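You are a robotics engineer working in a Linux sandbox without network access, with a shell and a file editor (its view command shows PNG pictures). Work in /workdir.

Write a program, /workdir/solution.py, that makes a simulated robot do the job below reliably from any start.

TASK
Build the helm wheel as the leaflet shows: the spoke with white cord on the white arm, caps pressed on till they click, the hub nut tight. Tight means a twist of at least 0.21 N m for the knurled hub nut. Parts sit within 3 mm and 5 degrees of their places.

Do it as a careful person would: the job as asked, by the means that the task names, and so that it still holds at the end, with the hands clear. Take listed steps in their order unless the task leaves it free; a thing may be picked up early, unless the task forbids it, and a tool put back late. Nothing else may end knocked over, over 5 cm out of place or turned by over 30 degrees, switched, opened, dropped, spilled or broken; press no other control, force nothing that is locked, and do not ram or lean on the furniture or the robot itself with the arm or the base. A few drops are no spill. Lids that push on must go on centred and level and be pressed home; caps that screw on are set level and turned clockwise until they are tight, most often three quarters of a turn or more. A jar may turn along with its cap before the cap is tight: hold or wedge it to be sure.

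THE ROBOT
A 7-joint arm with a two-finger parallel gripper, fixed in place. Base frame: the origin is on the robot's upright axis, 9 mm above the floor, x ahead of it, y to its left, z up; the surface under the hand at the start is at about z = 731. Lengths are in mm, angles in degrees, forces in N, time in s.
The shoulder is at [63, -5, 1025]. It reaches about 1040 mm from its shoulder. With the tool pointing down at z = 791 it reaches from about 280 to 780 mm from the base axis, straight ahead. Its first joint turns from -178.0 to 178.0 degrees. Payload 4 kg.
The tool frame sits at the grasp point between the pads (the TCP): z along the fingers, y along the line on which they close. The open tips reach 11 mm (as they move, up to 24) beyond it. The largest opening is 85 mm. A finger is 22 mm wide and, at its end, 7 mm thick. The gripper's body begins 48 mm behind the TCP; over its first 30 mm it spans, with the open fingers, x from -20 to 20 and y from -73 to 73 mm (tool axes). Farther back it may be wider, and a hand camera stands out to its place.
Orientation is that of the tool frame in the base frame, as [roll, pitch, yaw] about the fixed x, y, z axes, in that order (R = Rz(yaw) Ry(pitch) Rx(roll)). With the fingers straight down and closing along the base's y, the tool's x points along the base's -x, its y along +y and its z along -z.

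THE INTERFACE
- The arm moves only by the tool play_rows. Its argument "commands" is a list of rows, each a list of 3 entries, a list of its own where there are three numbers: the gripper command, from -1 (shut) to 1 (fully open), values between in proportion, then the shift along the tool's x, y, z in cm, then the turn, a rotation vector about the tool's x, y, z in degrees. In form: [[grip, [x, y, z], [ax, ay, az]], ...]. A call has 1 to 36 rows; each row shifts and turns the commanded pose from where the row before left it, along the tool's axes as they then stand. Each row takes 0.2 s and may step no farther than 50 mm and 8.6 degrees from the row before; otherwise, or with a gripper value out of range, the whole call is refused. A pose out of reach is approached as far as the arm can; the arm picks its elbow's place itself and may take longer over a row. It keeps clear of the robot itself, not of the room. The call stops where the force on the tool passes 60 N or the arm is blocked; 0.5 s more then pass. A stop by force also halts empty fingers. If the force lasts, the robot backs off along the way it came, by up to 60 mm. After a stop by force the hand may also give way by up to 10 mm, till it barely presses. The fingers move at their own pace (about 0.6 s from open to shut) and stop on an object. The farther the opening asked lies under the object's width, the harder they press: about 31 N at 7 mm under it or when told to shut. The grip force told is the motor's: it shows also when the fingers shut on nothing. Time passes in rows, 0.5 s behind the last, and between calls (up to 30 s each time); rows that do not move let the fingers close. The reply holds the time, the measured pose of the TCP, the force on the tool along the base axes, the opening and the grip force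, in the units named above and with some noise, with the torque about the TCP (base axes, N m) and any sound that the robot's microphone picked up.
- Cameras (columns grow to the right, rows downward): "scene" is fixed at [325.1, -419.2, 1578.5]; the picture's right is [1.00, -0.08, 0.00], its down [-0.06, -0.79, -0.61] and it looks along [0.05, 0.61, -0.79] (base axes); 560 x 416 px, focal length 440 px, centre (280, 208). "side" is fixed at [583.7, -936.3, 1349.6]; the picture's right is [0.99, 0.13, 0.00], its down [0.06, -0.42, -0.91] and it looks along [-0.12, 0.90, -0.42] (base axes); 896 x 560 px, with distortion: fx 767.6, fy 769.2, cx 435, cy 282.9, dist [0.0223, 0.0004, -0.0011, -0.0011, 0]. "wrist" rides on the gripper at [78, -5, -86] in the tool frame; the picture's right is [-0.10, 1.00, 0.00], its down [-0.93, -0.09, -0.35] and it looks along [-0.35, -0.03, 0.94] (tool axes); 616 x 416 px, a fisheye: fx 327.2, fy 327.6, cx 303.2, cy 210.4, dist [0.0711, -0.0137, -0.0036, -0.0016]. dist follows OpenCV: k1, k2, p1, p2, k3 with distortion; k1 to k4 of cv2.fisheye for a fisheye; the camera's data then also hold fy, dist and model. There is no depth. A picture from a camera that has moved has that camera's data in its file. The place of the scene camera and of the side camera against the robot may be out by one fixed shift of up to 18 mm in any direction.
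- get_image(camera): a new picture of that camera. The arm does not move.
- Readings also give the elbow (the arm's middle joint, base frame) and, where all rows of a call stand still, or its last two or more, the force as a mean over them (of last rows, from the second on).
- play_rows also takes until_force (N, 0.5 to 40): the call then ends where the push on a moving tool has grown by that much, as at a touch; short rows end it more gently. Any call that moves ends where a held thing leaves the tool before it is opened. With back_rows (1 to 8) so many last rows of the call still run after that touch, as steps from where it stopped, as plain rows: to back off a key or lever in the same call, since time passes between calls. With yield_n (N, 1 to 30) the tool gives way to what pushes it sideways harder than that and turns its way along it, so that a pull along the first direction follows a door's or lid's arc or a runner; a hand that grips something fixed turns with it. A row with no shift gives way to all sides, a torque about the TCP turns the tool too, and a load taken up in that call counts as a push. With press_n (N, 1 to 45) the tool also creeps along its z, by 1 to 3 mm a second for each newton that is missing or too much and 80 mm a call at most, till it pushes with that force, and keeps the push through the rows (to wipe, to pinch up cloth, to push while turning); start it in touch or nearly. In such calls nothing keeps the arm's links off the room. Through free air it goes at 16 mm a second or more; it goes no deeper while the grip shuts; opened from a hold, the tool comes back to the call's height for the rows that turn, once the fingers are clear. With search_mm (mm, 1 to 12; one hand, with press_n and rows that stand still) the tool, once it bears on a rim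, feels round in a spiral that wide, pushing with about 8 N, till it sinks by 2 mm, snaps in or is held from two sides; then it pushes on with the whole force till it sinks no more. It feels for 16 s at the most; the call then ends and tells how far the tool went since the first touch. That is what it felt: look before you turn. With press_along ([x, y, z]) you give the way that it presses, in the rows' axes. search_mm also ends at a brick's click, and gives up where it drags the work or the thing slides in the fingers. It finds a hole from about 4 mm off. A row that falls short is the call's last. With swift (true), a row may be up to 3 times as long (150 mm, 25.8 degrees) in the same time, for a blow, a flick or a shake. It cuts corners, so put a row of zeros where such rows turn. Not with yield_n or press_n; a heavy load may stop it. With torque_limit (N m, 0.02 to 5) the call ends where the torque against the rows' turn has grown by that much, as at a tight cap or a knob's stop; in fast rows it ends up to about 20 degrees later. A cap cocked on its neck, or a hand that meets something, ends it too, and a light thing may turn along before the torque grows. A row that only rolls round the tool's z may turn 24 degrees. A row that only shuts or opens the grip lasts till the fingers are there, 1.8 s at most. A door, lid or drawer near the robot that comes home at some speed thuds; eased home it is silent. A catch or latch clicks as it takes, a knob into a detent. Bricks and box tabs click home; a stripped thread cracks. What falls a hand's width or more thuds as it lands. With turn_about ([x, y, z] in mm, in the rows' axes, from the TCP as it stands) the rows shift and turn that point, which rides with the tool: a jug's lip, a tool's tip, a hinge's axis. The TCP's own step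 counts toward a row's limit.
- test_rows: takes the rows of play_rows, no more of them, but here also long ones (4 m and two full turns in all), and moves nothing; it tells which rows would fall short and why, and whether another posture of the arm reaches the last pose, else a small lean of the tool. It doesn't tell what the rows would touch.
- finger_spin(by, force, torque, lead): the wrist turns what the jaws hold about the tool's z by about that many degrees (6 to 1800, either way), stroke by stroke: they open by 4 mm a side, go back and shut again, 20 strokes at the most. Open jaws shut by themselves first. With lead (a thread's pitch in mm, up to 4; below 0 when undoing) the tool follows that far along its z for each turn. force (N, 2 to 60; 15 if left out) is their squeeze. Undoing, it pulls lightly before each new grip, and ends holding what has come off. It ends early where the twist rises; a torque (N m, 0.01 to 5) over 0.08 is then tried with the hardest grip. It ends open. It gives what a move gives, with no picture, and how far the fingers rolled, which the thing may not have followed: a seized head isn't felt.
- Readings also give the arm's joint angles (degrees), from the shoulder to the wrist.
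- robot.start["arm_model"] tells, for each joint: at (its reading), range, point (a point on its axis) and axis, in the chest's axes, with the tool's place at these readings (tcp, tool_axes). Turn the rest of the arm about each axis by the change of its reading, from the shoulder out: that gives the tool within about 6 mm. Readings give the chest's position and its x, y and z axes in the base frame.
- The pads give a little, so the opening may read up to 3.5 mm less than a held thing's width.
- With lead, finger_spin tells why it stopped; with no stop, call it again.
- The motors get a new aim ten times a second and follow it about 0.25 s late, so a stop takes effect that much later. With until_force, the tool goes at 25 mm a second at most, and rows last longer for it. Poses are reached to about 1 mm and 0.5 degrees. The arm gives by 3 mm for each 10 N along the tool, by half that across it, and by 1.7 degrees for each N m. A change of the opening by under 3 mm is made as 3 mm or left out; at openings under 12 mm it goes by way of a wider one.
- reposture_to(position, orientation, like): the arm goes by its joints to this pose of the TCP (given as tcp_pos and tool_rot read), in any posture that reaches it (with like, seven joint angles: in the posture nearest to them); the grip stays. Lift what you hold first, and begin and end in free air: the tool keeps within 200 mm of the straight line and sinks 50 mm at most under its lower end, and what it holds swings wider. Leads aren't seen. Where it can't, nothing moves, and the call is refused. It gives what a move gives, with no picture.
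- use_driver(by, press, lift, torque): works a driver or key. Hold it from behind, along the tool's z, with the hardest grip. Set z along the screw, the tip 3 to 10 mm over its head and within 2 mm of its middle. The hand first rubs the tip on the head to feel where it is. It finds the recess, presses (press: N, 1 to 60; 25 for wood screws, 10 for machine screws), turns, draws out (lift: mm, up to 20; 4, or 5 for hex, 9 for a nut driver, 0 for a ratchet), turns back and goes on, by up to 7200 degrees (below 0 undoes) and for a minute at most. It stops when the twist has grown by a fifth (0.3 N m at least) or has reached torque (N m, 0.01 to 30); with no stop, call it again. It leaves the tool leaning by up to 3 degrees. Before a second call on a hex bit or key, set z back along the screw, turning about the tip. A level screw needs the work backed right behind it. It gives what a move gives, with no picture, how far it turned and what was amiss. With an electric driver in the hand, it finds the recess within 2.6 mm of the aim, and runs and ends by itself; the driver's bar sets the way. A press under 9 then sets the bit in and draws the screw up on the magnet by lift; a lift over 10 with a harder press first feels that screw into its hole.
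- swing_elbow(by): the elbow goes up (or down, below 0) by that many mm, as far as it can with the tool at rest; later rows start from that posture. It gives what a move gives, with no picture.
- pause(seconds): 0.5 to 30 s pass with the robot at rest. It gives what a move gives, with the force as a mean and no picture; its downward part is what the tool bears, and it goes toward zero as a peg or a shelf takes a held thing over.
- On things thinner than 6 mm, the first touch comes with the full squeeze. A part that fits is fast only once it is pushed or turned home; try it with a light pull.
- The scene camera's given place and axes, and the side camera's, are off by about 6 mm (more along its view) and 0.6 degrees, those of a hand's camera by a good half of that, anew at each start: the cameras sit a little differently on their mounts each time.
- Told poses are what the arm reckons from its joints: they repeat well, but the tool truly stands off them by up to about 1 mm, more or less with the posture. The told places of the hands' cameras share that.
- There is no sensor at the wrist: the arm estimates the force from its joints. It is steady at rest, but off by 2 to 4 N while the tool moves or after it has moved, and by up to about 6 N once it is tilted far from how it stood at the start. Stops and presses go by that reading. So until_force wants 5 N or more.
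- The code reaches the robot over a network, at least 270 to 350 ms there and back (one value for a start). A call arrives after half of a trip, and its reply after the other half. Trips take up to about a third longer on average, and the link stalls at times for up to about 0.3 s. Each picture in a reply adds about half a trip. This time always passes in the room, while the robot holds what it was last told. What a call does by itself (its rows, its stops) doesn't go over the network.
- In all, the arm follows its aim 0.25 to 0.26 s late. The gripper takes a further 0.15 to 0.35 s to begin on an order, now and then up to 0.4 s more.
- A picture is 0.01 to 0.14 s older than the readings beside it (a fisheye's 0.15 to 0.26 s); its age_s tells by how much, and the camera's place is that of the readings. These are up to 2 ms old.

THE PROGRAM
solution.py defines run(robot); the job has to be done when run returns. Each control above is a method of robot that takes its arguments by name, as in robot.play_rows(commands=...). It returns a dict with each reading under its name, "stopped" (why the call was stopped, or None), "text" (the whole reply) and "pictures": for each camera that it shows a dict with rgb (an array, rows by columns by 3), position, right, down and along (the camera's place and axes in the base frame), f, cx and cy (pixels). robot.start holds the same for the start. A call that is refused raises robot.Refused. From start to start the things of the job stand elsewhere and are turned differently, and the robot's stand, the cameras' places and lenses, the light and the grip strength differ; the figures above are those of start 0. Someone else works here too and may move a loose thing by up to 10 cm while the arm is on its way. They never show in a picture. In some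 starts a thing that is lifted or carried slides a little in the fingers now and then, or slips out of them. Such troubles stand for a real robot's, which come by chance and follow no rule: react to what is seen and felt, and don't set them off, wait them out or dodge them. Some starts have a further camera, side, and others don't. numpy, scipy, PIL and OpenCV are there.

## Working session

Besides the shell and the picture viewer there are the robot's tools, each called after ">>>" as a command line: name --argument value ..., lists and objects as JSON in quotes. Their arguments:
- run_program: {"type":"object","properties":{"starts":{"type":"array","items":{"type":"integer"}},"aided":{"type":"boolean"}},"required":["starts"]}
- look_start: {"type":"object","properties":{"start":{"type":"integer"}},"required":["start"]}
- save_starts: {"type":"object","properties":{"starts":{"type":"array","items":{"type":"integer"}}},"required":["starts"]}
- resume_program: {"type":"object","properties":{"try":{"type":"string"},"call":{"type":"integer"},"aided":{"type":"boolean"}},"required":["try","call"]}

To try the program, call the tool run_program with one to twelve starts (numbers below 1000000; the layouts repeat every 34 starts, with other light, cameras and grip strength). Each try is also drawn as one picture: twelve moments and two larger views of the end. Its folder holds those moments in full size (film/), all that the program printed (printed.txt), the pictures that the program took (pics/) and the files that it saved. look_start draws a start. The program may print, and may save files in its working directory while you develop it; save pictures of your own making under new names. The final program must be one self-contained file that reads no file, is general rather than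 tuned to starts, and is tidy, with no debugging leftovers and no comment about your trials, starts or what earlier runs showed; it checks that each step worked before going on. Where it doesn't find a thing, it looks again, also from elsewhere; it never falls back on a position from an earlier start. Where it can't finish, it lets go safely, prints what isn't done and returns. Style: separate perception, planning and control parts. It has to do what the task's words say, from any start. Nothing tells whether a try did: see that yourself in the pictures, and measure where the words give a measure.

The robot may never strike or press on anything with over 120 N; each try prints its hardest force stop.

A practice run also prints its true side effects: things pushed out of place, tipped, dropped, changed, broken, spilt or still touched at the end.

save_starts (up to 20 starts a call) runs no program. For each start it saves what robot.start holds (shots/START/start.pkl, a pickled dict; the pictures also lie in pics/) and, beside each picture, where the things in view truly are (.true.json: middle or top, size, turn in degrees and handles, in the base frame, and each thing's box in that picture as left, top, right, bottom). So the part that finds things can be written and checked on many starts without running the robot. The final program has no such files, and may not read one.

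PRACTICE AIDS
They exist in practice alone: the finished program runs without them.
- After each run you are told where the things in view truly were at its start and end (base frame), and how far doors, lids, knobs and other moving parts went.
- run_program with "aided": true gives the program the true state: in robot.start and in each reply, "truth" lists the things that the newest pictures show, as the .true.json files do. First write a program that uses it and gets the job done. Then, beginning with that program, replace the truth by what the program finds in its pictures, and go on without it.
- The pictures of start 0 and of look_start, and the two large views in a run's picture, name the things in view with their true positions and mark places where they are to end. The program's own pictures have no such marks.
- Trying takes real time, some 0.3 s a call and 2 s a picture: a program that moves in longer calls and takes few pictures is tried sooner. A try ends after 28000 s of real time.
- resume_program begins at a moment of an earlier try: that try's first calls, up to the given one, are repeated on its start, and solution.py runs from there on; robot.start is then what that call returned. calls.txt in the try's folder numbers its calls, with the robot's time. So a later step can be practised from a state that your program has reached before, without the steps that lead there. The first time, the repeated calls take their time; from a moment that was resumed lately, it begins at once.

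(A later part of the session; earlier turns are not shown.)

```bash
cd /workdir && cat src/b2_survey.py src/b3_close.py
```

```text
CELL = 2.0      # mm for each cell of a map


@dataclass(eq=False)
class Part:
    kind: str
    place: np.ndarray
    score: float = 1.0
    cord: float = 0.0       # how much paler than wood a spoke's handle is


def tints(colours):
    """Redness and yellowness, which light and shade leave alone."""
    return -np.diff(np.log(colours + 8), axis=-1)


class TableMap:
    """The tints of a square of the table from above, each cell from the views most over it."""

    def __init__(self, views, middle, half, height, leaflet=None):
        self.corner = np.asarray(middle[:2]) - half
        x, y = np.meshgrid(*(start + np.arange(0, 2 * half, CELL) for start in self.corner))
        self.points = np.stack([x, y, np.full_like(x, height)], -1)
        total, weights = np.zeros(x.shape + (2,)), np.zeros(x.shape)
        for view in views:
            shown = view.shows(self.points)
            if leaflet is not None:
                coarse = self.points[::3, ::3]
                behind = hidden_by(SHAPES["leaflet"], leaflet, coarse.reshape(-1, 3), view.eye)
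                behind = ndimage.binary_dilation(behind.reshape(coarse.shape[:2]))
                shown &= ~behind.repeat(3, 0).repeat(3, 1)[:len(x), :len(x)]
            slant = np.hypot(x - view.eye[0], y - view.eye[1]) / (view.eye[2] - height)
            weight = shown * (np.exp(-(slant / 0.32) ** 2) + 1e-12)
            total += weight[..., None] * tints(view.colours(view.project(self.points)))
            weights += weight
        self.seen = weights > 0
        self.tint = (total / np.maximum(weights, 1e-30)[..., None]).astype(np.float32)

    def cell(self, points):
        index = np.rint((np.asarray(points)[..., :2] - self.corner) / CELL).astype(int)
        index = np.clip(index, 0, len(self.seen) - 1)
        return index[..., 1], index[..., 0]

    def against(self, table_tint):
        """How much redder and yellower than the table each cell is."""
        return np.moveaxis((self.tint - table_tint) * self.seen[..., None], -1, 0)

    def bare(self, table_tint):
        """The cells that show the bare table."""
        smooth = [cv2.GaussianBlur(layer, None, 1.0) for layer in self.against(table_tint)]
        return self.seen & (np.hypot(*smooth) < 0.06)


def stencil(inner, border, reach, yaw):
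    """A filter that gives the mean within a footprint less the mean round it."""
    x, y = np.meshgrid(*[np.arange(-reach, reach + 1, CELL)] * 2)
    points = apply(pose(yaw=-yaw), np.stack([x, y, np.zeros_like(x)], -1))
    inner, border = inner(points), border(points)
    return (inner / inner.sum() - border / border.sum()).astype(np.float32)


def part_stencil(kind, yaw):
    height = WOOD_THICK / 2 if kind in WOODEN else 1.0

    def solid(points):
        return SHAPES[kind].inside(points + height * UP)

    def inner(points):
        return solid(points) & ~((kind == "spoke") & within(points[..., 0], CORD[0] - 3, CORD[1] + 3))

    def border(points):
        return within(ndimage.distance_transform_edt(~solid(points)) * CELL, 3, 10)

    return stencil(inner, border, {"spoke": 110, "rim": 72, "plate": 58}.get(kind, 28), yaw)


def best_response(layer, stencils):
    """For each cell the best answer of the stencils, and the yaw of the one that gave it."""
    best, turn = np.full(layer.shape, -1.0, np.float32), np.zeros(layer.shape)
    for yaw, kernel in stencils:
        score = cv2.filter2D(layer.astype(np.float32), -1, kernel, borderType=cv2.BORDER_CONSTANT)
        turn[score > best] = yaw
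        best = np.maximum(best, score)
    return best, turn


def spot_frame(views, middle, half, table):
    """The wheel frame's rough pose, how sure that is, and the table's tint between its arms."""
    chart = TableMap(views, middle, half, table + BASE_THICK)
    if not chart.seen.any():
        return pose(), 0.0, np.zeros(2)
    warmth = chart.tint.sum(-1)
    warmth[~chart.seen] = np.median(warmth[chart.seen])
    reach = 146
    radius = np.hypot(*np.meshgrid(*[np.arange(-reach, reach + 1, CELL)] * 2))
    pattern = np.select([radius < 46, radius < 109, radius < 133], [1, 0.12, 1], 0)
    padded = np.pad(warmth, len(radius) // 2, mode="edge")
    score = cv2.matchTemplate(padded, pattern.astype(np.float32), cv2.TM_CCOEFF_NORMED)
    score *= cv2.blur(chart.seen.astype(np.float32), radius.shape) > 0.7
    best = np.unravel_index(score.argmax(), score.shape)
    centre, angles = chart.points[best], np.arange(360.0)
    rings = chart.cell(centre + np.arange(60, 100, CELL)[:, None, None] * direction(angles))
    table_tint = np.median(chart.tint[rings], (0, 1))
    around = ndimage.gaussian_filter1d(warmth[rings].mean(0), 3, mode="wrap")
    white = sum(np.roll(around, turn) for turn in range(60, 360, 60)) - around
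    return pose(*centre[:2], table, angles[white.argmax()]), float(score[best]), table_tint


def spot_leaflet(views, chart, table, table_tint):
    """The leaflet, by the straight edge where its paper meets the table."""
    red, yellow = chart.against(table_tint)
    paper = chart.seen & ~chart.bare(table_tint) & (np.minimum(red, yellow) < 0)
    layer = 0.5 * (paper.astype(float) - chart.bare(table_tint))
    half = SHEET_WIDTH / 2

    def inner(p):
        return (abs(p[..., 0]) < half) & within(p[..., 1], 5, 60)

    def border(p):
        beside = within(abs(p[..., 0]) - half - 0.5 * np.maximum(p[..., 1], 0), 5, 70)
        return ((abs(p[..., 0]) < half) & within(p[..., 1], -30, 0)) | (beside & within(p[..., 1], 0, 70))

    score, turn = best_response(layer, ((yaw, stencil(inner, border, 330, yaw)) for yaw in range(0, 360, 3)))
    best = np.unravel_index(score.argmax(), score.shape)
    guess = pose(*chart.points[best][:2], table, turn[best])
    views = nearest_views(views, guess, 6)
    for search in ((25, 12, 0, 0, 0, 3), (5, 5, 0, 0, 0, 1)):
        fit = fit_shape(SHAPES["leaflet"], guess, views, (10, 10, 0, 0, 0, 3), search)
        guess = fit.place
    return fit


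def nearest_views(views, place, count):
    point = place[:3, 3]
    showing = [view for view in views if view.shows(point[None])[0]]
    return sorted(showing, key=lambda view: np.linalg.norm(view.eye[:2] - point[:2]))[:count]


def spoke_marks(place, views):
    """How dark a spoke's two holes are, and how much paler than its wood its handle is."""
    def mean_colour(view, xs, ys, z):
        points = apply(place, [[(x, y, z) for x in xs for y in ys]])
        return view.colours(view.project(points)).mean((0, 1)) if view.shows(points).all() else None

    holes, cords = [], []
    for view in views:
        for x in (0, INNER_PIN_CIRCLE - PIN_CIRCLE):
            hole = mean_colour(view, (x - 1.5, x + 1.5), (-1.5, 1.5), WOOD_THICK - 1)
            block = mean_colour(view, (x - 7, x + 7), (-5, 0, 5), WOOD_THICK)
            if hole is not None and block is not None:
                holes.append(np.log((block[0] + 8) / (hole[0] + 8)))
        handle = mean_colour(view, np.linspace(CORD[0] + 4, CORD[1] - 4, 9), (-2, 0, 2), 15)
        neck = mean_colour(view, np.linspace(-55, -35, 9), (-2, 0, 2), 15)
        if handle is not None and neck is not None:
            cords.append(np.log((handle[1:].sum() + 16) / (neck[1:].sum() + 16)))
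    return float(np.mean(holes or [0])), float(np.median(cords or [0]))


def settle_on_table(kind, guess, views, search=4.0):
    """Fits a part that lies on the table."""
    turn = 3.0 if kind in WOODEN else 0.0
    return fit_shape(SHAPES[kind], guess, views, (5, 5, 0, 0, 0, turn), (search, search, 0, 0, 0, turn))


def spot_parts(views, chart, table, table_tint, frame, kinds=("plate", "rim", "spoke", "nut", "cap")):
    """The loose parts on a map, the larger kinds first; each hides what it covers."""
    red, yellow = chart.against(table_tint)
    on_table = cv2.blur(chart.bare(table_tint).astype(np.float32), (65, 65)) > 0.2
    free = np.linalg.norm(chart.points[..., :2] - frame[:2, 3], axis=-1) > 137
    parts = []
    for kind in kinds:
        wooden = kind in WOODEN
        layer = (red - 0.04) / 0.14 if wooden else (yellow - 0.4 * np.maximum(red, 0) - 0.03) / 0.14
        yaws = range(0, 360, 4) if wooden else [0]
        score, turn = best_response(np.clip(layer, 0, 1) * free,
                                    ((yaw, part_stencil(kind, yaw)) for yaw in yaws))
        score *= free & on_table
        while score.max() > 0.5:
            best = np.unravel_index(score.argmax(), score.shape)
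            part = Part(kind, pose(*chart.points[best][:2], table, turn[best]), float(score[best]))
            near = nearest_views(views, part.place, 3)
            fit = settle_on_table(kind, part.place, near, 5)
            if kind == "spoke":
                turned = settle_on_table(kind, part.place @ pose(-18, yaw=180), near, 7)
                fit = max(fit, turned, key=lambda f: f.quality + spoke_marks(f.place, near)[0])
                holes, part.cord = spoke_marks(fit.place, near)
                part.score *= 1 if holes > 0.2 else 0.1
            part.place, part.score = fit.place, part.score * fit.quality
            if part.score < 0.48:
                cv2.circle(score, (int(best[1]), int(best[0])), 10 if wooden else 4, 0.0, -1)
                continue
            local = apply(inverse(part.place), chart.points)
            local[..., 2] = WOOD_THICK / 2 if wooden else 1.0
            covered = ndimage.binary_dilation(SHAPES[kind].inside(local), iterations=3)
            covered[best] = True
            free &= ~covered
            score[covered] = 0
            parts.append(part)
    return parts


def calibrate(mount, views, sightings, frame):
    """Sets the camera's true mount from the frame's poses in the camera; returns the frame's pose."""
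    def misfit(guess):
        back, camera = inverse(frame @ pose(*guess[6:])), mount.told @ twist(guess[:6])
        errors = [untwist(back @ view.tool @ camera @ sighting) / [0.3, 0.3, 0.3, 0.1, 0.1, 0.1]
                  for view, sighting in zip(views, sightings)]
        return np.concatenate(errors + [guess[:6] / [3, 3, 4, 0.3, 0.3, 0.3]])

    found = least_squares(misfit, np.zeros(10), loss="soft_l1", f_scale=2).x
    mount.true = mount.told @ twist(found[:6])
    return frame @ pose(*found[6:])


def fit_held(kind, guess, view):
    """Fits a part between the fingers, where it can slide and turn along the pads."""
    if kind in WOODEN:
        return fit_shape(SHAPES[kind], guess, [view], (4, 0.4, 3, 0.3, 4, 0.6), (5, 0, 5, 0, 5, 0))
    if kind == "plate":
        return fit_shape(SHAPES[kind], guess, [view], (4, 0.4, 3, 0.5, 4, 0), (5, 0, 5, 0, 5, 0))
    return fit_shape(SHAPES[kind], guess, [view], (2, 0.3, 0.5, 0, 2, 0), (4, 0, 0, 0, 0, 0))
```

```bash
cd /workdir && cat src/c_planning.py
```

```text
# ======================================================================================
# Planning
# ======================================================================================

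@dataclass(eq=False)
class Slot:
    """A step of the leaflet: a kind of part and its seat in the axes of the frame."""
    name: str
    kind: str
    seat: np.ndarray
    entry: float        # the height at which the part meets its pin
    king: bool = False
    filled: bool = False

    def takes(self, part):
        return part.kind == self.kind and (part.cord > 0.4) == self.king


def leaflet_steps():
    deck = BASE_THICK + WOOD_THICK
    arms = [pose(yaw=60 * k) for k in range(6)]
    steps = [Slot(f"spoke {k}" if k else "king spoke", "spoke", arm @ pose(PIN_CIRCLE, 0, BASE_THICK),
                  OUTER_PIN_TOP, king=k == 0) for k, arm in enumerate(arms)]
    steps += [Slot(f"rim piece {k}", "rim", arm @ pose(yaw=30) @ pose(PIN_CIRCLE, 0, BASE_THICK, -90), 22.0)
              for k, arm in enumerate(arms, 1)]
    steps += [Slot(f"cap {k}", "cap", arm @ pose(PIN_CIRCLE, 0, deck), OUTER_PIN_TOP)
              for k, arm in enumerate(arms, 1)]
    return steps + [Slot("hub plate", "plate", pose(z=deck), STUD_TOP),
                    Slot("hub nut", "nut", pose(z=deck + SHAPES["plate"].top), STUD_TOP)]


def hull_points(kind):
    """Points on a thing's outside, for keeping the hand clear of it."""
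    points = [SHAPES[kind].edges[:, 0], SHAPES[kind].skin[:, 0]]
    if kind == "frame":
        arms = np.arange(0, 360, 60.0)
        points += [PIN_CIRCLE * direction(arms + turn) + top * UP
                   for turn, top in ((0, OUTER_PIN_TOP), (14, 22), (-14, 22))]
        points += [INNER_PIN_CIRCLE * direction(arms) + 22 * UP, 6 * direction(arms) + STUD_TOP * UP]
    if kind == "leaflet":
        low, high = points[0].min(0), points[0].max(0)
        points += [[(x, share * high[1], share * high[2]) for x in np.linspace(low[0], high[0], 22)
                    for share in np.linspace(0, 1, 16)]]
        points += [[(x, y, 0) for x in (low[0], high[0]) for y in np.arange(0, STAND_DEPTH, 10)]]
    points = np.concatenate(points)
    spacing = 12 if kind in ("frame", "leaflet") else 5
    return points[np.unique(np.rint(points / spacing), axis=0, return_index=True)[1]]


HULLS = {kind: hull_points(kind) for kind in SHAPES}


def hand_boxes(gap):
    """The hand as boxes (low corner, high corner) in the tool's axes."""
    half, tip = gap / 2, fingertip(gap)
    finger = np.array([((-11, half, tip - 38), (11, half + 7.5, tip)),
                       ((-8, half, tip - 50), (8, half + 12, tip - 16)),
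                       ((-20, 0, -90), (20, half + 34, tip - 38))])
    body = [((-47, -47, -360), (47, 47, -80)), ((35, -25, -125), (105, 20, -76)),
            ((-68, -30, -125), (-35, 30, -74)), ((30, -48, -185), (88, 48, -135))]
    return np.concatenate([finger, np.sort(finger * (1, -1, 1), axis=1), body])


def pointing_down(position, yaw, pitch=0.0, roll=0.0):
    """A tool pose: the camera lies toward `yaw`, and a pitch points the fingers that way too."""
    return (pose(*position, yaw) @ twist([0, 0, 0, 180, 0, 0]) @ twist([0, 0, 0, roll, 0, 0])
            @ twist([0, 0, 0, 0, pitch, 0]))


class Reach:
    """The arm's main lengths, and tool poses as polar coordinates round its first joint."""

    def __init__(self, start):
        model = start["arm_model"]
        points = np.array(model["point"] + [model["tcp"]]) @ start["chest axes"] + start["chest position"]
        self.shoulder = np.r_[points[0, :2], points[1, 2]]
        self.upper, self.fore, self.hand = np.linalg.norm(np.diff(points[1::2], axis=0), axis=1)

    def azimuth(self, point):
        return heading(point[:2] - self.shoulder[:2])

    def radius(self, points):
        return np.linalg.norm(points[..., :2] - self.shoulder[:2], axis=-1)

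    def at(self, radius, azimuth, height):
        return np.r_[self.shoulder[:2], height] + radius * direction(azimuth)

    def polar(self, tool):
        """Radius, azimuth, height, the lean about two level axes, and the wrist's turn."""
        azimuth = self.azimuth(tool[:3, 3])
        axes = (pose(yaw=-azimuth) @ tool)[:3, :3]
        lean = unit(np.cross(-UP, axes[:, 2])) * np.degrees(np.arccos(min(-axes[2, 2], 1)))
        turn = yaw_of(twist([0, 0, 0, *-lean])[:3, :3] @ axes)
        return np.r_[self.radius(tool[:3, 3]), azimuth, tool[2, 3], lean[:2], turn]

    def tool(self, polar):
        return (pose(*self.at(*polar[:3]), polar[1]) @ twist([0, 0, 0, *polar[3:5], 0])
                @ pointing_down((0, 0, 0), polar[5]))

    def allows(self, tool, spare=0.0):
        """Whether the arm can take this pose with its elbow up, with `spare` mm of stretch left."""
        span = tool[:3, 3] - self.hand * tool[:3, 2] - self.shoulder
        length = np.linalg.norm(span)
        if not 245 + spare < length < self.upper + self.fore - 12 - spare:
            return False
        along = (self.upper ** 2 - self.fore ** 2 + length ** 2) / (2 * length)
        upward = unit(np.cross(np.cross(span, UP), span))
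        elbow = along * unit(span) + np.sqrt(self.upper ** 2 - along ** 2) * upward
        return unit(span - elbow) @ tool[:3, 2] > np.cos(np.radians(113))


class Obstacles:
    """Points that the hand has to keep clear of."""

    def __init__(self, things):
        self.points = np.concatenate([np.zeros((0, 3))] + [apply(t.place, HULLS[t.kind]) for t in things])
        self.margin = np.concatenate([np.zeros(0)] + [
            np.full(len(HULLS[t.kind]), 6.0 if t.kind == "leaflet" else 0.0) for t in things])

    def clearance(self, tool, boxes):
        points = apply(inverse(tool), self.points)
        near = ((points > boxes.min((0, 1)) - 30) & (points < boxes.max((0, 1)) + 30)).all(1)
        outside = np.maximum(boxes[:, :1] - points[near], points[near] - boxes[:, 1:]).clip(0)
        return float((np.linalg.norm(outside, axis=-1) - self.margin[near]).min(initial=20.0))


@dataclass
class Grasp:
    part: Part
    tool: np.ndarray
    width: float
    opening: float
    square: bool    # upright and in the middle, so that the part can go straight to its seat
    cost: float


GRIP_WIDTH = {"spoke": 20.0, "rim": 30.0, "cap": 15.5, "plate": 28.0, "nut": 30.0}
GRIP_HEIGHT = {"spoke": (4, 11), "rim": (4, 11), "cap": (2.5, 7), "plate": (7.5, 12), "nut": (3, 8)}
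SIDE_GRIPS = {"spoke": [pose(x) for x in (-84, -51, 59)],
              "rim": [pose(y=-PIN_CIRCLE) @ pose(yaw=a) @ pose(y=PIN_CIRCLE) for a in (-15, 15)]}


def pinch(kind, spot, yaw, pitch=0.0, roll=0.0):
    """The tool pose that pinches a part at this spot with the tips just over what it lies on."""
    lowest, middle = GRIP_HEIGHT[kind]
    half, tip = GRIP_WIDTH[kind] / 2 + 12, fingertip(GRIP_WIDTH[kind])
    tool = spot @ pointing_down((0, 0, middle), yaw, pitch, roll) @ pose(np.clip(pitch / 4, -7, 7))
    corners = apply(tool, [(x, y, tip) for x in (-11, 11) for y in (-half, half)])
    return tool @ pose(z=(spot[2, 3] + lowest - corners[:, 2].min()) / tool[2, 2])


class Bench:
    """What is known of the table, and the plans that follow from it."""

    def __init__(self, reach):
        self.reach, self.slots, self.loose = reach, leaflet_steps(), []
        self.frame = self.leaflet = self.tint = self.area = None
        self.shunned = []       # tool poses at which a grasp failed

    @property
    def table(self):
        return self.frame[2, 3]

    def seat(self, slot):
        return self.frame @ slot.seat

    def obstacles(self, but=None):
        things = [Part(kind, place) for kind, place in (("frame", self.frame), ("leaflet", self.leaflet))
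                  if place is not None]
        things += [Part(slot.kind, self.seat(slot)) for slot in self.slots if slot.filled]
        return Obstacles(things + [part for part in self.loose if part is not but])

    def seating(self, slot, held):
        """The best tool pose that seats a part held like this, or None."""
        obstacles, boxes = self.obstacles(), hand_boxes(GRIP_WIDTH[slot.kind] + 8)
        options = []
        for yaw in [0] if slot.kind in WOODEN else range(0, 360, 15):
            tool = self.seat(slot) @ pose(yaw=yaw) @ inverse(held)
            turn, room = abs(self.reach.polar(tool)[5]), obstacles.clearance(tool, boxes)
            if turn < 172 and room > 0.3 and self.reach.allows(raised(tool, 60)) and self.reach.allows(tool):
                inward = tool[:2, 0] @ (self.frame - tool)[:2, 3] / PIN_CIRCLE
                options.append((turn / 90 - inward, yaw))
        return pose(yaw=min(options)[1]) if options else None

    def grasps(self, part, slot=None):
        """The ways to take a part, best first; square ones only where they suit the slot."""
        wooden = part.kind in WOODEN
        obstacles, width, found = self.obstacles(but=part), GRIP_WIDTH[part.kind], []
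        leans = [(pitch, roll) for pitch in range(-40, 41, 8) for roll in range(-24, 25, 8)
                 if wooden or roll == 0]
        for pitch, roll in sorted(leans, key=lambda lean: abs(lean[0]) + 2 * abs(lean[1])):
            if found and min(grasp.cost for grasp in found) < abs(pitch) + 2 * abs(roll):
                break
            for k, spot in enumerate([pose()] + SIDE_GRIPS.get(part.kind, [])):
                for yaw in range(0, 360, 180 if wooden else 15):
                    tool = pinch(part.kind, part.place @ spot, yaw, pitch, roll)
                    turn = abs(self.reach.polar(tool)[5])
                    if turn > 170 or not (self.reach.allows(tool, 6) and self.reach.allows(raised(tool, 60), 3)):
                        continue
                    room = obstacles.clearance(tool, hand_boxes(width + 6))
                    if room < 1.5:
                        continue
                    square = (slot is not None and (k, pitch, roll) == (0, 0, 0) and
                              (not wooden or self.seating(slot, inverse(tool) @ part.place) is not None))
                    failures = sum(np.linalg.norm(untwist(inverse(bad) @ tool)) < 20 for bad in self.shunned)
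                    cost = (abs(pitch) + 2 * abs(roll) + 10 * (k > 0) + turn / 40 + 20 / room
                            + 40 * (not square) + 30 * failures)
                    found.append(Grasp(part, tool, width, width + min(6 + room, 16), square, cost))
        return sorted(found, key=lambda grasp: grasp.cost)

    def in_the_way(self, slot):
        """The loose parts that lie where this slot's part or the fingers have to go."""
        needed = apply(self.seat(slot), HULLS[slot.kind])[:, :2]
        if slot.kind == "rim":
            needed = np.r_[needed, apply(self.seat(slot), [(x, 28, 0) for x in (-11, 0, 11)])[:, :2]]
        return [part for part in self.loose
                if cdist(needed, apply(part.place, HULLS[part.kind])[:, :2]).min() < 5]

    def resting_place(self, part, held, slot):
        """A free place on the table to set a held part down, where it can be taken squarely."""
        taken = [self.obstacles(but=part).points] + [apply(self.seat(s), HULLS[s.kind]) for s in self.slots]
        taken = cKDTree(np.concatenate(taken)[:, :2])
        x, y = np.meshgrid(*(np.arange(low, high, 12) for low, high in
                             zip(self.area.min_bound, self.area.max_bound)))
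        spots = np.c_[x.ravel(), y.ravel()]
        spots = spots[within(self.reach.radius(spots), 290, 680)
                      & (np.linalg.norm(spots - self.frame[:2, 3], axis=1) > 150)]
        options = []
        for yaw in range(0, 360, 30):
            body = spots[:, None] + apply(pose(yaw=yaw), HULLS[part.kind][::5])[:, :2]
            room = taken.query(body, distance_upper_bound=40)[0].min(1).clip(1, 40)
            cost = (np.linalg.norm(spots - part.place[:2, 3], axis=1) + 8000 / room
                    + abs(wrap(yaw - yaw_of(part.place))))
            good = (room > 10) & (self.area.find_simplex(body) >= 0).all(1)
            options += [(c, *spot, yaw) for c, spot in zip(cost[good], spots[good])]
        obstacles, boxes = self.obstacles(but=part), hand_boxes(GRIP_WIDTH[part.kind] + 14)
        for _, x, y, yaw in sorted(options):
            place = pose(x, y, self.table, yaw)
            regrips = [pinch(part.kind, place, turn) for turn in (0, 180)]
            if slot is not None and part.kind in WOODEN:
                regrips = [t for t in regrips if self.seating(slot, inverse(t) @ place) is not None]
            fine = [self.reach.allows(tool, 10) and abs(self.reach.polar(tool)[5]) < 160
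                    and obstacles.clearance(tool, boxes) > 4 for tool in [place @ inverse(held)] + regrips]
            if fine[0] and any(fine[1:]):
                return place
        return None

    def route(self, start, goal, boxes):
        """Legs of tool poses that lead round the arm's base and clear of everything, or None."""
        obstacles, chance = self.obstacles(), np.random.default_rng(0)
        ends = np.array([self.reach.polar(start), self.reach.polar(goal)])
        end_room = [obstacles.clearance(end, boxes) - 0.5 for end in (start, goal)]

        def free(tool):
            gone = [np.linalg.norm((tool - end)[:2, 3]) for end in (start, goal)]
            needed = min(12, *(room + 0.2 * way for room, way in zip(end_room, gone)))
            return min(gone) < 1 or (self.reach.allows(tool, -4) and obstacles.clearance(tool, boxes) >= needed)

        for attempt in range(600):
            corners = ends[[0, 0, 1, 1]]
            corners[1:3, 2] = np.maximum(ends[:, 2], ends[:, 2].min() + 15 * (attempt % 6))
            if attempt >= 6:
                vias = corners[1] + np.sort(chance.random((2, 1)), 0) * (corners[2] - corners[1])
                vias += chance.uniform([-250, -15, 0, 0, 0, -60], [30, 15, 250, 0, 0, 60], (2, 6)) * min(0.3 + attempt / 150, 1)
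                vias[:, 5] = vias[:, 5].clip(-170, 170)
                corners = np.insert(corners, 2, vias, axis=0)
            legs = [self.leg(a, b) for a, b in zip(corners, corners[1:]) if abs(a - b).max() > 1e-6]
            if all(free(tool) for leg in legs for tool in leg):
                return legs
        return None

    def leg(self, start, goal):
        change = abs(goal - start)
        length = np.linalg.norm([change[0], np.radians(change[1]) * max(start[0], goal[0]), change[2]])
        count = int(max(length / 20, (change[1] + change[3:].sum()) / 5)) + 1
        return [self.reach.tool(polar) for polar in np.linspace(start, goal, count + 1)[1:]]
```

```bash
cd /workdir && cat src/d_control.py src/e_task.py
```

```text
# ======================================================================================
# Control
# ======================================================================================

class Setback(Exception):
    """A step went wrong in a way that another attempt may mend."""


class Arm:
    """Moves the tool to poses in the base frame and takes pictures with the hand camera."""

    def __init__(self, robot):
        self.robot, self.reading = robot, robot.start
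        self.aim, self.opening = self.tool, self.gap
        self.mount = None

    @property
    def tool(self):
        out = pose(*self.reading["tcp_pos"])
        out[:3, :3] = Rotation.from_euler("xyz", self.reading["tool_rot"], degrees=True).as_matrix()
        return out

    @property
    def gap(self):
        return self.reading["finger_gap"]

    def call(self, name, **arguments):
        try:
            self.reading = getattr(self.robot, name)(**arguments)
        except self.robot.Refused as refusal:
            raise Setback(f"{name} was refused: {refusal}") from None
        return self.reading

    def play(self, poses, **options):
        """Goes through the poses, one a row; returns why it was stopped, or None."""
        grip = float(np.clip(self.opening / 42.5 - 1, -1, 1))
        for first in range(0, len(poses), 36):
            rows = []
            for goal in poses[first:first + 36]:
                step = untwist(inverse(self.aim) @ goal).round(1)
                self.aim = self.aim @ twist(step)
                rows.append([grip, (step[:3] / 10).tolist(), step[3:].tolist()])
            stopped = self.call("play_rows", commands=rows, **options)["stopped"]
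            if stopped or "press_n" in options:
                self.aim = self.tool
                return stopped
        return None

    def line(self, goal, step):
        whole = untwist(inverse(self.aim) @ goal)
        count = int(max(np.linalg.norm(whole[:3]) / step, np.linalg.norm(whole[3:]) / 6)) + 1
        return [self.aim @ twist(whole * k / count) for k in range(1, count + 1)]

    def follow(self, poses):
        """A move through free air."""
        stopped = self.play(poses)
        miss = untwist(inverse(self.aim) @ self.tool)
        if stopped or np.linalg.norm(miss[:3]) > 8 or np.linalg.norm(miss[3:]) > 3:
            self.rest()
            self.aim = self.tool
            raise Setback(stopped or "the arm fell short")

    def raise_elbow(self):
        if abs(self.reading["joint angles"][2]) > 35:
            self.call("swing_elbow", by=300)

    def move(self, goal, step=15.0):
        self.follow(self.line(goal, step))

    def feel_to(self, goal, force=8.0, step=5.0):
        """Moves gently toward a pose; tells whether it touched something on the way."""
        return self.play(self.line(goal, step), until_force=force) is not None

    def press(self, force, rows=4, **options):
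        self.play([self.aim] * rows, press_n=force, **options)

    def grip(self, opening):
        self.opening = opening
        self.play([self.aim])

    def rest(self):
        self.call("pause", seconds=0.5)

    def look(self):
        self.rest()
        picture = self.robot.get_image(camera="wrist")["pictures"]["wrist"]
        if self.mount is None:
            self.mount = Mount(inverse(self.tool) @ told_pose(picture))
        return View(picture, self.mount, self.gap)


# ======================================================================================
# The job
# ======================================================================================

NOMINAL_TABLE = 735.0
SURVEY_HEIGHT = 320.0


class Builder:
    def __init__(self, robot):
        self.robot, self.arm, self.reach = robot, Arm(robot), Reach(robot.start)
        self.bench = Bench(self.reach)
        self.load = None        # the part in the fingers, with its pose in the tool's axes

    # ---- getting about ---------------------------------------------------------------

    def travel(self, goal):
        boxes = hand_boxes(max(self.arm.gap, self.arm.opening))
        if self.load:
            body = apply(self.load.place, HULLS[self.load.kind])
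            boxes = np.r_[boxes, [[body.min(0), body.max(0)]]]
        legs = self.bench.route(self.arm.aim, goal, boxes)
        if legs is None:
            raise Setback("no free way leads there")
        self.arm.follow([tool for leg in legs for tool in leg + leg[-1:]])
        self.arm.raise_elbow()

    def overview(self, radius, azimuth, table):
        """A picture from high over the table."""
        pitch = np.interp(radius, [400, 640], [15, 22])
        self.arm.opening = 85
        self.travel(pointing_down(self.reach.at(radius, azimuth, table + SURVEY_HEIGHT), azimuth, pitch))
        return self.arm.look()

    def overview_of(self, point, table):
        radius = np.clip(self.reach.radius(point) - 50, 350, 640)
        return self.overview(radius, self.reach.azimuth(point), table)

    # ---- finding things --------------------------------------------------------------

    def find_frame(self):
        start = self.robot.start
        hints = [spot_frame([View(picture)], start["tcp_pos"], 700, NOMINAL_TABLE)[:2]
                 for picture in start["pictures"].values()]
        spots = [place[:3, 3] for place, _ in sorted(hints, key=lambda hint: -hint[1])]
        spots += [self.reach.at(radius, azimuth, 0) for radius in (420, 640)
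                  for azimuth in (0, 30, -30, 60, -60, 90, -90)]
        self.arm.move(raised(self.arm.aim, max(NOMINAL_TABLE + SURVEY_HEIGHT - self.arm.aim[2, 3], 0)))
        for spot in spots:
            for _ in range(2):
                view = self.overview_of(spot, NOMINAL_TABLE)
                guess, score, _ = spot_frame([view], spot, 350, NOMINAL_TABLE)
                fit = fit_shape(SHAPES["frame"], guess, [view], (15, 15, 30, 0, 0, 4), (6, 6, 25, 0, 0, 0))
                if fit.quality > 0.55 and fit.count > 400:
                    return fit.place
                if score < 0.4:
                    break
                spot = guess[:3, 3]
        raise Setback("the wheel frame was not found")

    def calibrate_on(self, frame):
        """Looks at the frame from all round, which tells its pose and the camera's true mount."""
        azimuth, views, sightings = self.reach.azimuth(frame[:3, 3]), [], []
        for ahead, aside, height, turn, pitch, roll in (
                (0, 0, 170, 0, 0, 0), (0, -40, 110, 90, 0, 0), (20, 0, 110, 150, 0, 0),
                (30, 0, 120, 0, 22, 0), (-40, 30, 130, 0, 0, 20), (-40, -30, 130, 0, 0, -20),
                (0, 30, 110, -100, 0, 0)):
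            position = apply(pose(*frame[:3, 3], azimuth), (ahead, aside, height))
            self.travel(pointing_down(position, azimuth + turn, pitch, roll))
            view, leeway = self.arm.look(), (9, 9, 9, 2, 2, 3)
            fit = fit_shape(SHAPES["frame"], frame, [view], leeway, (9, 9, 6, 0, 0, 0))
            fit = fit_shape(SHAPES["frame"], fit.place, [view], leeway)
            if fit.quality > 0.6:
                views.append(view)
                sightings.append(inverse(view.camera) @ fit.place)
                frame = calibrate(self.arm.mount, views, sightings, frame)
        if len(views) < 4:
            raise Setback("the wheel frame could not be measured")
        white, _, self.bench.tint = spot_frame(views, frame[:3, 3], 150, frame[2, 3])
        self.bench.frame = frame @ pose(yaw=60 * round((yaw_of(white) - yaw_of(frame)) / 60))

    def survey(self):
        """Looks over the whole table for the leaflet and the loose parts."""
        bench, middle = self.bench, self.bench.frame[:3, 3]
        azimuth = self.reach.azimuth(middle)
        self.overview_of(middle, bench.table)
        stations = ([(400, turn) for turn in range(-70, 71, 28)] + [(640, turn) for turn in range(66, -67, -22)])
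        views = [self.overview(radius, azimuth + turn, bench.table) for radius, turn in stations]
        if bench.leaflet is None:
            chart = TableMap(views, middle, 560, bench.table + 3)
            bench.leaflet = spot_leaflet(views, chart, bench.table, bench.tint).place
        chart = TableMap(views, middle, 780, bench.table + 11, bench.leaflet)
        bench.loose = spot_parts(views, chart, bench.table, bench.tint, bench.frame)
        if bench.area is None:
            bench.area = Delaunay(Obstacles([p for p in bench.loose if p.score > 0.65] + [Part("frame", bench.frame)]).points[:, :2])

    def wheel_shape(self):
        shape = SHAPES["frame"]
        for slot in self.bench.slots:
            if slot.filled:
                shape = shape.joined(SHAPES[slot.kind], slot.seat)
        return shape

    def fit_wheel(self, view, screens=()):
        return fit_shape(self.wheel_shape(), self.bench.frame, [view], (3, 3, 2, 0.3, 0.3, 2),
                         (2.5, 2.5, 0, 0, 0, 1.2), screens)

    # ---- handling --------------------------------------------------------------------

    def pick(self, grasp):
        arm, bench, part = self.arm, self.bench, grasp.part
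        held = inverse(grasp.tool) @ part.place
        arm.opening = grasp.opening
        self.travel(grasp.tool @ pose(z=-45))
        view = arm.look()
        fit = settle_on_table(part.kind, part.place, [view])
        if fit.quality < 0.5:
            raise Setback(f"the {part.kind} is no longer there")
        part.place = fit.place
        tool = part.place @ inverse(held)
        arm.move(tool @ pose(z=-30))
        if arm.feel_to(tool):
            raise Setback("the fingers met something")
        arm.grip(0)
        if abs(arm.gap + 1.5 - grasp.width) > 4:
            raise Setback(f"the fingers missed the {part.kind}")
        held = inverse(arm.tool) @ part.place
        if part.kind not in WOODEN:
            held = held @ pose(yaw=yaw_of(arm.tool) - yaw_of(part.place))
        held = pose(y=-held[1, 3]) @ held
        bench.loose.remove(part)
        self.load = Part(part.kind, held, part.score, part.cord)
        arm.move(raised(arm.aim, 35))

    def let_go(self):
        self.arm.grip(GRIP_WIDTH[self.load.kind] + 8)
        self.load = None
        self.arm.move(self.arm.aim @ pose(z=-45))

    def set_down(self, part, slot):
        place = self.bench.resting_place(part, self.load.place, slot)
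        if place is None:
            raise Setback("no room on the table")
        tool = place @ inverse(self.load.place)
        self.travel(raised(tool, 35))
        self.arm.move(raised(tool, 12))
        self.arm.feel_to(tool)
        self.let_go()
        part.place = place
        self.bench.loose.append(part)

    def seat(self, slot):
        arm, bench, load = self.arm, self.bench, self.load
        turn = bench.seating(slot, load.place)
        rise = slot.entry - slot.seat[2, 3] + 10
        self.travel(raised(bench.seat(slot) @ turn @ inverse(load.place), rise))
        for _ in range(2):
            view = arm.look()
            held = fit_held(load.kind, view.tool @ load.place, view)
            wheel = self.fit_wheel(view, [(SHAPES[load.kind], held.place)])
            load.place = inverse(view.tool) @ held.place
            goal = wheel.place @ slot.seat @ turn @ inverse(load.place)
            goal = goal @ inverse(view.tool) @ arm.aim
            arm.move(raised(goal, rise - 5))
        arm.feel_to(raised(goal, -3), step=3)
        arm.rest()
        arm.look()
        if slot.kind == "cap":
            for force in (10, 20, 30, 45):
                arm.press(force)
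            arm.look()
        if slot.kind == "nut":
            arm.call("finger_spin", by=1800, force=15, torque=0.3, lead=1.75)
            arm.look()
            arm.call("finger_spin", by=1800, force=15, torque=0.3, lead=1.75)
            arm.aim = arm.tool
        self.let_go()
        slot.filled = True
        self.fit_wheel(arm.look())

    def fill(self, slot):
        bench = self.bench
        for _ in range(6):
            try:
                blockers = bench.in_the_way(slot)
                if blockers:
                    grasps = [grasp for part in blockers for grasp in bench.grasps(part)]
                else:
                    grasps = [g for part in bench.loose if slot.takes(part) for g in bench.grasps(part, slot)]
                if not grasps:
                    raise Setback("nothing to grasp")
                grasp = min(grasps, key=lambda g: g.cost)
                self.pick(grasp)
                if grasp.square:
                    return self.seat(slot)
                self.set_down(grasp.part, slot if slot.takes(grasp.part) else None)
            except Setback as setback:
                print(f"{slot.name}: {setback}")
                self.arm.look()
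                self.load = None
                self.arm.grip(50)
                self.arm.move(raised(self.arm.aim, 50))
                self.survey()

    def build(self):
        self.calibrate_on(self.find_frame())
        self.survey()
        for slot in self.bench.slots:
            self.fill(slot)


def run(robot):
    Builder(robot).build()
```

```bash
cd /workdir && cat dev/shim.py dev/lib.py dev/show.py dev/lg.sh dev/sub.py dev/t_survey.py; ls runs; ls runs/009_start0; ls shots | head -50; ls data; df -h /workdir
```

```text
# ---- development shim ----
import time as _time, pickle as _pickle, traceback as _tb, builtins as _bi
np.set_printoptions(precision=2, suppress=True, linewidth=200)
_out = open('out.txt', 'w'); _rec = []; _N = dict(call=0, pic=0); _t0 = _time.time()
def _log(*a): _out.write(' '.join(map(str, a)) + '\n'); _out.flush()
def print(*a): _log('PRINT', *a); _bi.print(*[str(x)[:110] for x in a])
class _Spy:
    def __init__(s, r): s._r = r; s.start = r.start; s.Refused = r.Refused
    def __getattr__(s, name):
        def f(**k):
            r = getattr(s._r, name)(**k); _N['call'] += 1
            if name == 'get_image':
                _N['pic'] += 1; _log('#%d' % _N['call'], 'PIC', _N['pic'])
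                if r.get('truth'): _rec.append(dict(tag='truth', pic=_N['pic'], truth=r['truth']))
                return r
            o = {a: b for a, b in k.items() if a not in ('commands', 'seconds')}
            if 'commands' in k: c = k['commands']; o['n'] = len(c); o['g'] = round((c[0][0] + 1) * 42.5); o['d'] = np.round(10 * np.sum([x[1] for x in c], 0), 1).tolist()
            t = ' ; '.join(l for l in r['text'].split('\n') if not l.startswith(('chest', 'joints allow', 'elbow')))
            for a, b in (('time_s: ', 't'), ('tcp_pos: ', ''), ('tool_rot: ', ''), ('ft_force: ', 'F'), ('moment: ', 'M'), ('finger_gap: ', 'gap'), ('grasp_force: ', 'gf'), ('joint angles: ', 'q'), (', ', ' '), (' ; ', ' ')): t = t.replace(a, b)
            _log('#%d' % _N['call'], name, ' '.join('%s=%s' % x for x in o.items()).replace(', ', ' '), '|', t, '| STOP ' + str(r['stopped']) if r.get('stopped') else '')
            return r
        return f
_vi = View.__init__
def _view_init(s, *a, **k): _vi(s, *a, **k); s.n = _N['pic']
View.__init__ = _view_init
_fs = fit_shape
def fit_shape(shape, guess, views, leeway, search=None, screens=()):
    t = _time.time(); f = _fs(shape, guess, views, leeway, search, screens)
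    nm = lambda x: next((k for k, v in SHAPES.items() if v is x), 'wheel')
    if len(views) == 1: _log('   fit', nm(shape), 'pic', views[0].n, 'q %.2f n %d' % (f.quality, f.count), untwist(inverse(guess) @ f.place), '%.1fs' % (_time.time() - t))
    if views: _rec.append(dict(tag='fit', shape=nm(shape), guess=guess, place=f.place, q=f.quality, pics=[v.n for v in views], gaps=[v.gap for v in views], told=views[0].mount.told, true=views[0].mount.true, leeway=leeway, search=search, screens=[(nm(a), b) for a, b in screens], filled=[s.filled for s in _B[0].bench.slots]))
    return f
def _desc(x):
    if isinstance(x, Slot): return x.name
    if isinstance(x, Grasp): return 'grasp(%s sq=%d cost=%.0f open=%.0f polar=%s)' % (_desc(x.part), x.square, x.cost, x.opening, _B[0].reach.polar(x.tool).round())
    if isinstance(x, Part): return '%s%s@%.0f,%.0f/%.0f s%.2f' % (x.kind, '*' * (x.cord > .4), *x.place[:2, 3], yaw_of(x.place), x.score)
    if isinstance(x, np.ndarray) and x.shape == (4, 4): return str(untwist(x))
    return str(x)[:60] if isinstance(x, (int, float, str, bool, np.ndarray, np.generic)) or x is None else type(x).__name__
def _wrap(name):
    g = getattr(Builder, name)
    def f(s, *a, **k):
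        _log('==', name, *map(_desc, a), '(%.0fs)' % (_time.time() - _t0))
        try: r = g(s, *a, **k)
        except Setback as e: _log('== SETBACK in', name, e); raise
        if name in ('survey', 'look_around'): _log('   loose', len(s.bench.loose), *map(_desc, s.bench.loose))
        if name == 'calibrate_on': _log('   mount', untwist(inverse(s.arm.mount.told) @ s.arm.mount.true), 'frame', _desc(s.bench.frame))
        if name in ('survey', 'look_around', 'fill'):
            _rec.append(dict(tag='bench', call=_N['call'], pic=_N['pic'], frame=s.bench.frame, leaflet=s.bench.leaflet, tint=s.bench.tint, loose=[dict(vars(p)) for p in s.bench.loose], filled=[x.filled for x in s.bench.slots], told=s.arm.mount.told, true=s.arm.mount.true))
            _pickle.dump(_rec, open('rec.pkl', 'wb'))
        return r
    setattr(Builder, name, f)
for _n in list(vars(Builder)):
    if callable(vars(Builder)[_n]) and not _n.startswith('_') and _n not in ('travel', 'overview', 'overview_of', 'wheel_shape', 'fit_wheel'): _wrap(_n)
_B = []; _bi0 = Builder.__init__
def _binit(s, r): _B.append(s); _bi0(s, r)
Builder.__init__ = _binit
_run = run
def run(robot):
    try: _run(_Spy(robot))
    except Exception: _log(_tb.format_exc()); _bi.print(_tb.format_exc()[-600:])
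    _pickle.dump(_rec, open('rec.pkl', 'wb')); _log('END %.0fs' % (_time.time() - _t0), _N)
import glob,pickle,time,sys
for _f in sorted(glob.glob('/workdir/src/*.py')): exec(compile(open(_f).read(),_f,'exec'))
np.set_printoptions(precision=2,suppress=True,linewidth=170)
STARTS=[0,1,3,4,8,9,12,13,14,16,18,21,22,27,31,32]
def toolpose(p,r):
    T=np.eye(4); T[:3,:3]=Rotation.from_euler('xyz',r,degrees=True).as_matrix(); T[:3,3]=p; return T
KIND={'wheel frame':'frame','king spoke':'spoke','spoke':'spoke','rim piece':'rim','hub plate':'plate','pin cap':'cap','hub nut':'nut'}
def tpose(t):
    k=KIND[t['name']]; T=pose(*t['centre'][:2],t['foot_top_z'][0],t['yaw'])
    return k,T@pose(*{'spoke':(9,0),'rim':(0,4.7)}.get(k,(0,0)))
def load(s):
    L=pickle.load(open(f'/workdir/data/s{s}.pkl','rb')); meta=L.pop()
    M=[inverse(toolpose(e['pos'],e['rot']))@told_pose(e['pic']) for e in L]
    m=Mount(M[0]@twist(np.mean([untwist(inverse(M[0])@x) for x in M],0)))
    V=[]
    for e in L:
        v=View(e['pic'],m,85); v.tag=e['tag']; v.q=e['q']; V.append(v)
    return V,m,meta
def draw(view,items,zoom=2,crop=None,screens=()):
    im=cv2.resize(view.rgb[...,::-1],None,fx=zoom,fy=zoom,interpolation=cv2.INTER_CUBIC); allp=[]
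    for shape,place,*col in items:
        p,_=outline(shape,place,view,screens)
        if not len(p): continue
        px=(view.project(apply(place,p))+.5)*zoom-.5; allp.append(px)
        for x,y in px: cv2.circle(im,(int(round(x)),int(round(y))),1 if zoom>2.5 else 0,col[0] if col else (0,255,0),-1)
    if crop:
        c=(np.concatenate(allp).min(0)+np.concatenate(allp).max(0))/2 if allp else np.array(im.shape[1::-1])/2
        im=cv2.getRectSubPix(im,crop,(float(int(c[0]))+.5,float(int(c[1]))+.5))
    return im
def sheet(ims,n,name='/workdir/tmp/a.png'):
    ims=list(ims)
    while len(ims)%n: ims.append(np.zeros_like(ims[0]))
    cv2.imwrite(name,np.vstack([np.hstack(ims[k:k+n]) for k in range(0,len(ims),n)]))
import json
class Run:
    def __init__(s,name):
        s.dir=sorted(glob.glob(f'/workdir/runs/*{name}'))[-1]; s.rec=pickle.load(open(s.dir+'/rec.pkl','rb'))
        s.files=[None]+sorted((f for f in glob.glob(s.dir+'/pics/*.png') if '/000_' not in f[-16:]),key=lambda f:int(f.split('/')[-1].split('_')[0]))
        s.fits=[r for r in s.rec if r['tag']=='fit']; s.benches=[r for r in s.rec if r['tag']=='bench']
        s.mount=Mount(s.fits[-1]['told']); s.mount.true=s.fits[-1]['true']
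        s.gaps={n:g for r in s.fits for n,g in zip(r['pics'],r['gaps'])}
        s.gaps.update({r['pic']:r['gap'] for r in s.rec if r['tag']=='view'})
        s.truth={r['pic']:r['truth'] for r in s.rec if r['tag']=='truth'}
    def view(s,n):
        p=json.load(open(s.files[n][:-3]+'json')); p['rgb']=cv2.imread(s.files[n])[...,::-1].copy()
        v=View(p,s.mount,s.gaps.get(n,85)); v.n=n; return v
    def shape(s,name,filled):
        if name!='wheel': return SHAPES[name]
        sh=SHAPES['frame']
        for sl,f in zip(leaflet_steps(),filled):
            if f: sh=sh.joined(SHAPES[sl.kind],sl.seat)
        return sh
    def show(s,n,zoom=1.5,fits=True):
        v=s.view(n); im=cv2.resize(v.rgb[...,::-1],None,fx=zoom,fy=zoom,interpolation=cv2.INTER_CUBIC)
        last={}
        for r in s.fits:
            if n in r['pics'] and fits: last[r['shape']]=r
        for k,r in last.items():
            p,_=outline(s.shape(k,r['filled']),r['place'],v,[(s.shape(a,r['filled']),b) for a,b in r['screens']])
            for x,y in (v.project(apply(r['place'],p))+.5)*zoom-.5: cv2.circle(im,(int(round(x)),int(round(y))),1 if zoom>1.9 or k not in("frame","wheel") else 0,(0,255,0) if k in('frame','wheel') else (255,255,0),-1)
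        cv2.putText(im,'%d '%n+' '.join('%s %.2f'%(k,r['q']) for k,r in last.items()),(5,18),0,.6,(0,0,255),2); return im
exec(open('/workdir/dev/lib.py').read())
# show.py RUN zoom cols pic...   (negative pic = no overlay)
R=Run(sys.argv[1]); sheet([R.show(abs(int(n)),float(sys.argv[2]),int(n)>0) for n in sys.argv[4:]],int(sys.argv[3]))
#!/bin/bash
# lg.sh RUN 'from-regex' nlines [width]
sed -n "/$2/,\$p" $(ls -d /workdir/runs/*$1 | tail -1)/out.txt | grep -v -e ' pause ' -e swing_elbow | sed -E 's/ q\[[^]]*\]//; s/mean force: \[[^]]*\] //; s/play_rows/pr/; s/\| STOP.*/STOP/; s/; the commanded pose is now the measured one//; s/the force on the tool changed by as much as/force/' | head -$3 | cut -c1-${4:-260}
def sub(f,a,b):
    f='/workdir/src/'+f if '/' not in f else f
    s=open(f).read(); assert s.count(a)==1,(f,a,s.count(a)); open(f,'w').write(s.replace(a,b,1))
exec(open('/workdir/dev/lib.py').read())
cal=pickle.load(open('data/cal.pkl','rb')); out={}
for s in [int(a) for a in sys.argv[1:]] or [0,1,3,4,8,9,12,13,14,21,22,31]:
    V,m,meta=load(s); m.true,T=cal[s]; V=V[:11]; t=time.time()
    F,sc,tt=spot_frame(V,T[:3,3]+[40,-30,0],250,735); t1=time.time()
    chart=TableMap(V,T[:3,3],560,T[2,3]+3); L=spot_leaflet(V,chart,T[2,3],tt); t2=time.time()
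    chart=TableMap(V,T[:3,3],780,T[2,3]+11,L.place); parts=spot_parts(V,chart,T[2,3],tt,T); t3=time.time()
    print(s,'frame %.2f'%sc,untwist(inverse(T)@F)[[0,1,5]],tt,'leaflet %.2f'%L.quality,untwist(L.place)[[0,1,5]],'t %.0f %.0f %.0f'%(t1-t,t2-t1,t3-t2))
    print('   ',' '.join('%s%d'%(p.kind[0],p.score*100)+('(%d)'%(p.cord*100) if p.kind=='spoke' else '') for p in parts))
    E=[]
    for tr in meta['truth'][1:]:
        k,P=tpose(tr); c=[p for p in parts if p.kind==k]
        e=min((untwist(inverse(P)@p.place) for p in c),key=lambda e:np.hypot(*e[:2]),default=np.ones(6)*99); E.append((np.hypot(*e[:2]),abs(e[5])*(k in('spoke','rim'))))
    print('    worst',np.max(E,0)); out[s]=(L.place,[(p.kind,p.place) for p in parts])
pickle.dump(out,open('data/parts.pkl','wb'))
004_start0
005_start0
005_start1
005_start12
005_start13
005_start21
005_start22
005_start3
005_start8
006_start14
006_start16
006_start18
006_start27
006_start31
006_start32
006_start4
006_start9
007_start0
007_start22
007_start9
008_start9
009_start0
009_start1
009_start22
009_start3
009_start4
009_start9
calls.txt
film
film.png
out.txt
pics
printed.txt
rec.pkl
solution.py
0
1
10
11
12
13
14
15
16
17
18
19
2
20
21
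22
23
24
25
26
27
28
29
3
30
31
32
33
4
5
6
7
8
9
cal.pkl
parts.pkl
s0.pkl
s1.pkl
s12.pkl
s13.pkl
s14.pkl
s16.pkl
s18.pkl
s21.pkl
s22.pkl
s27.pkl
s3.pkl
s31.pkl
s32.pkl
s4.pkl
s8.pkl
s9.pkl
Filesystem      Size  Used Avail Use% Mounted on
/dev/vda        252G  2.9G   79G   4% /
```

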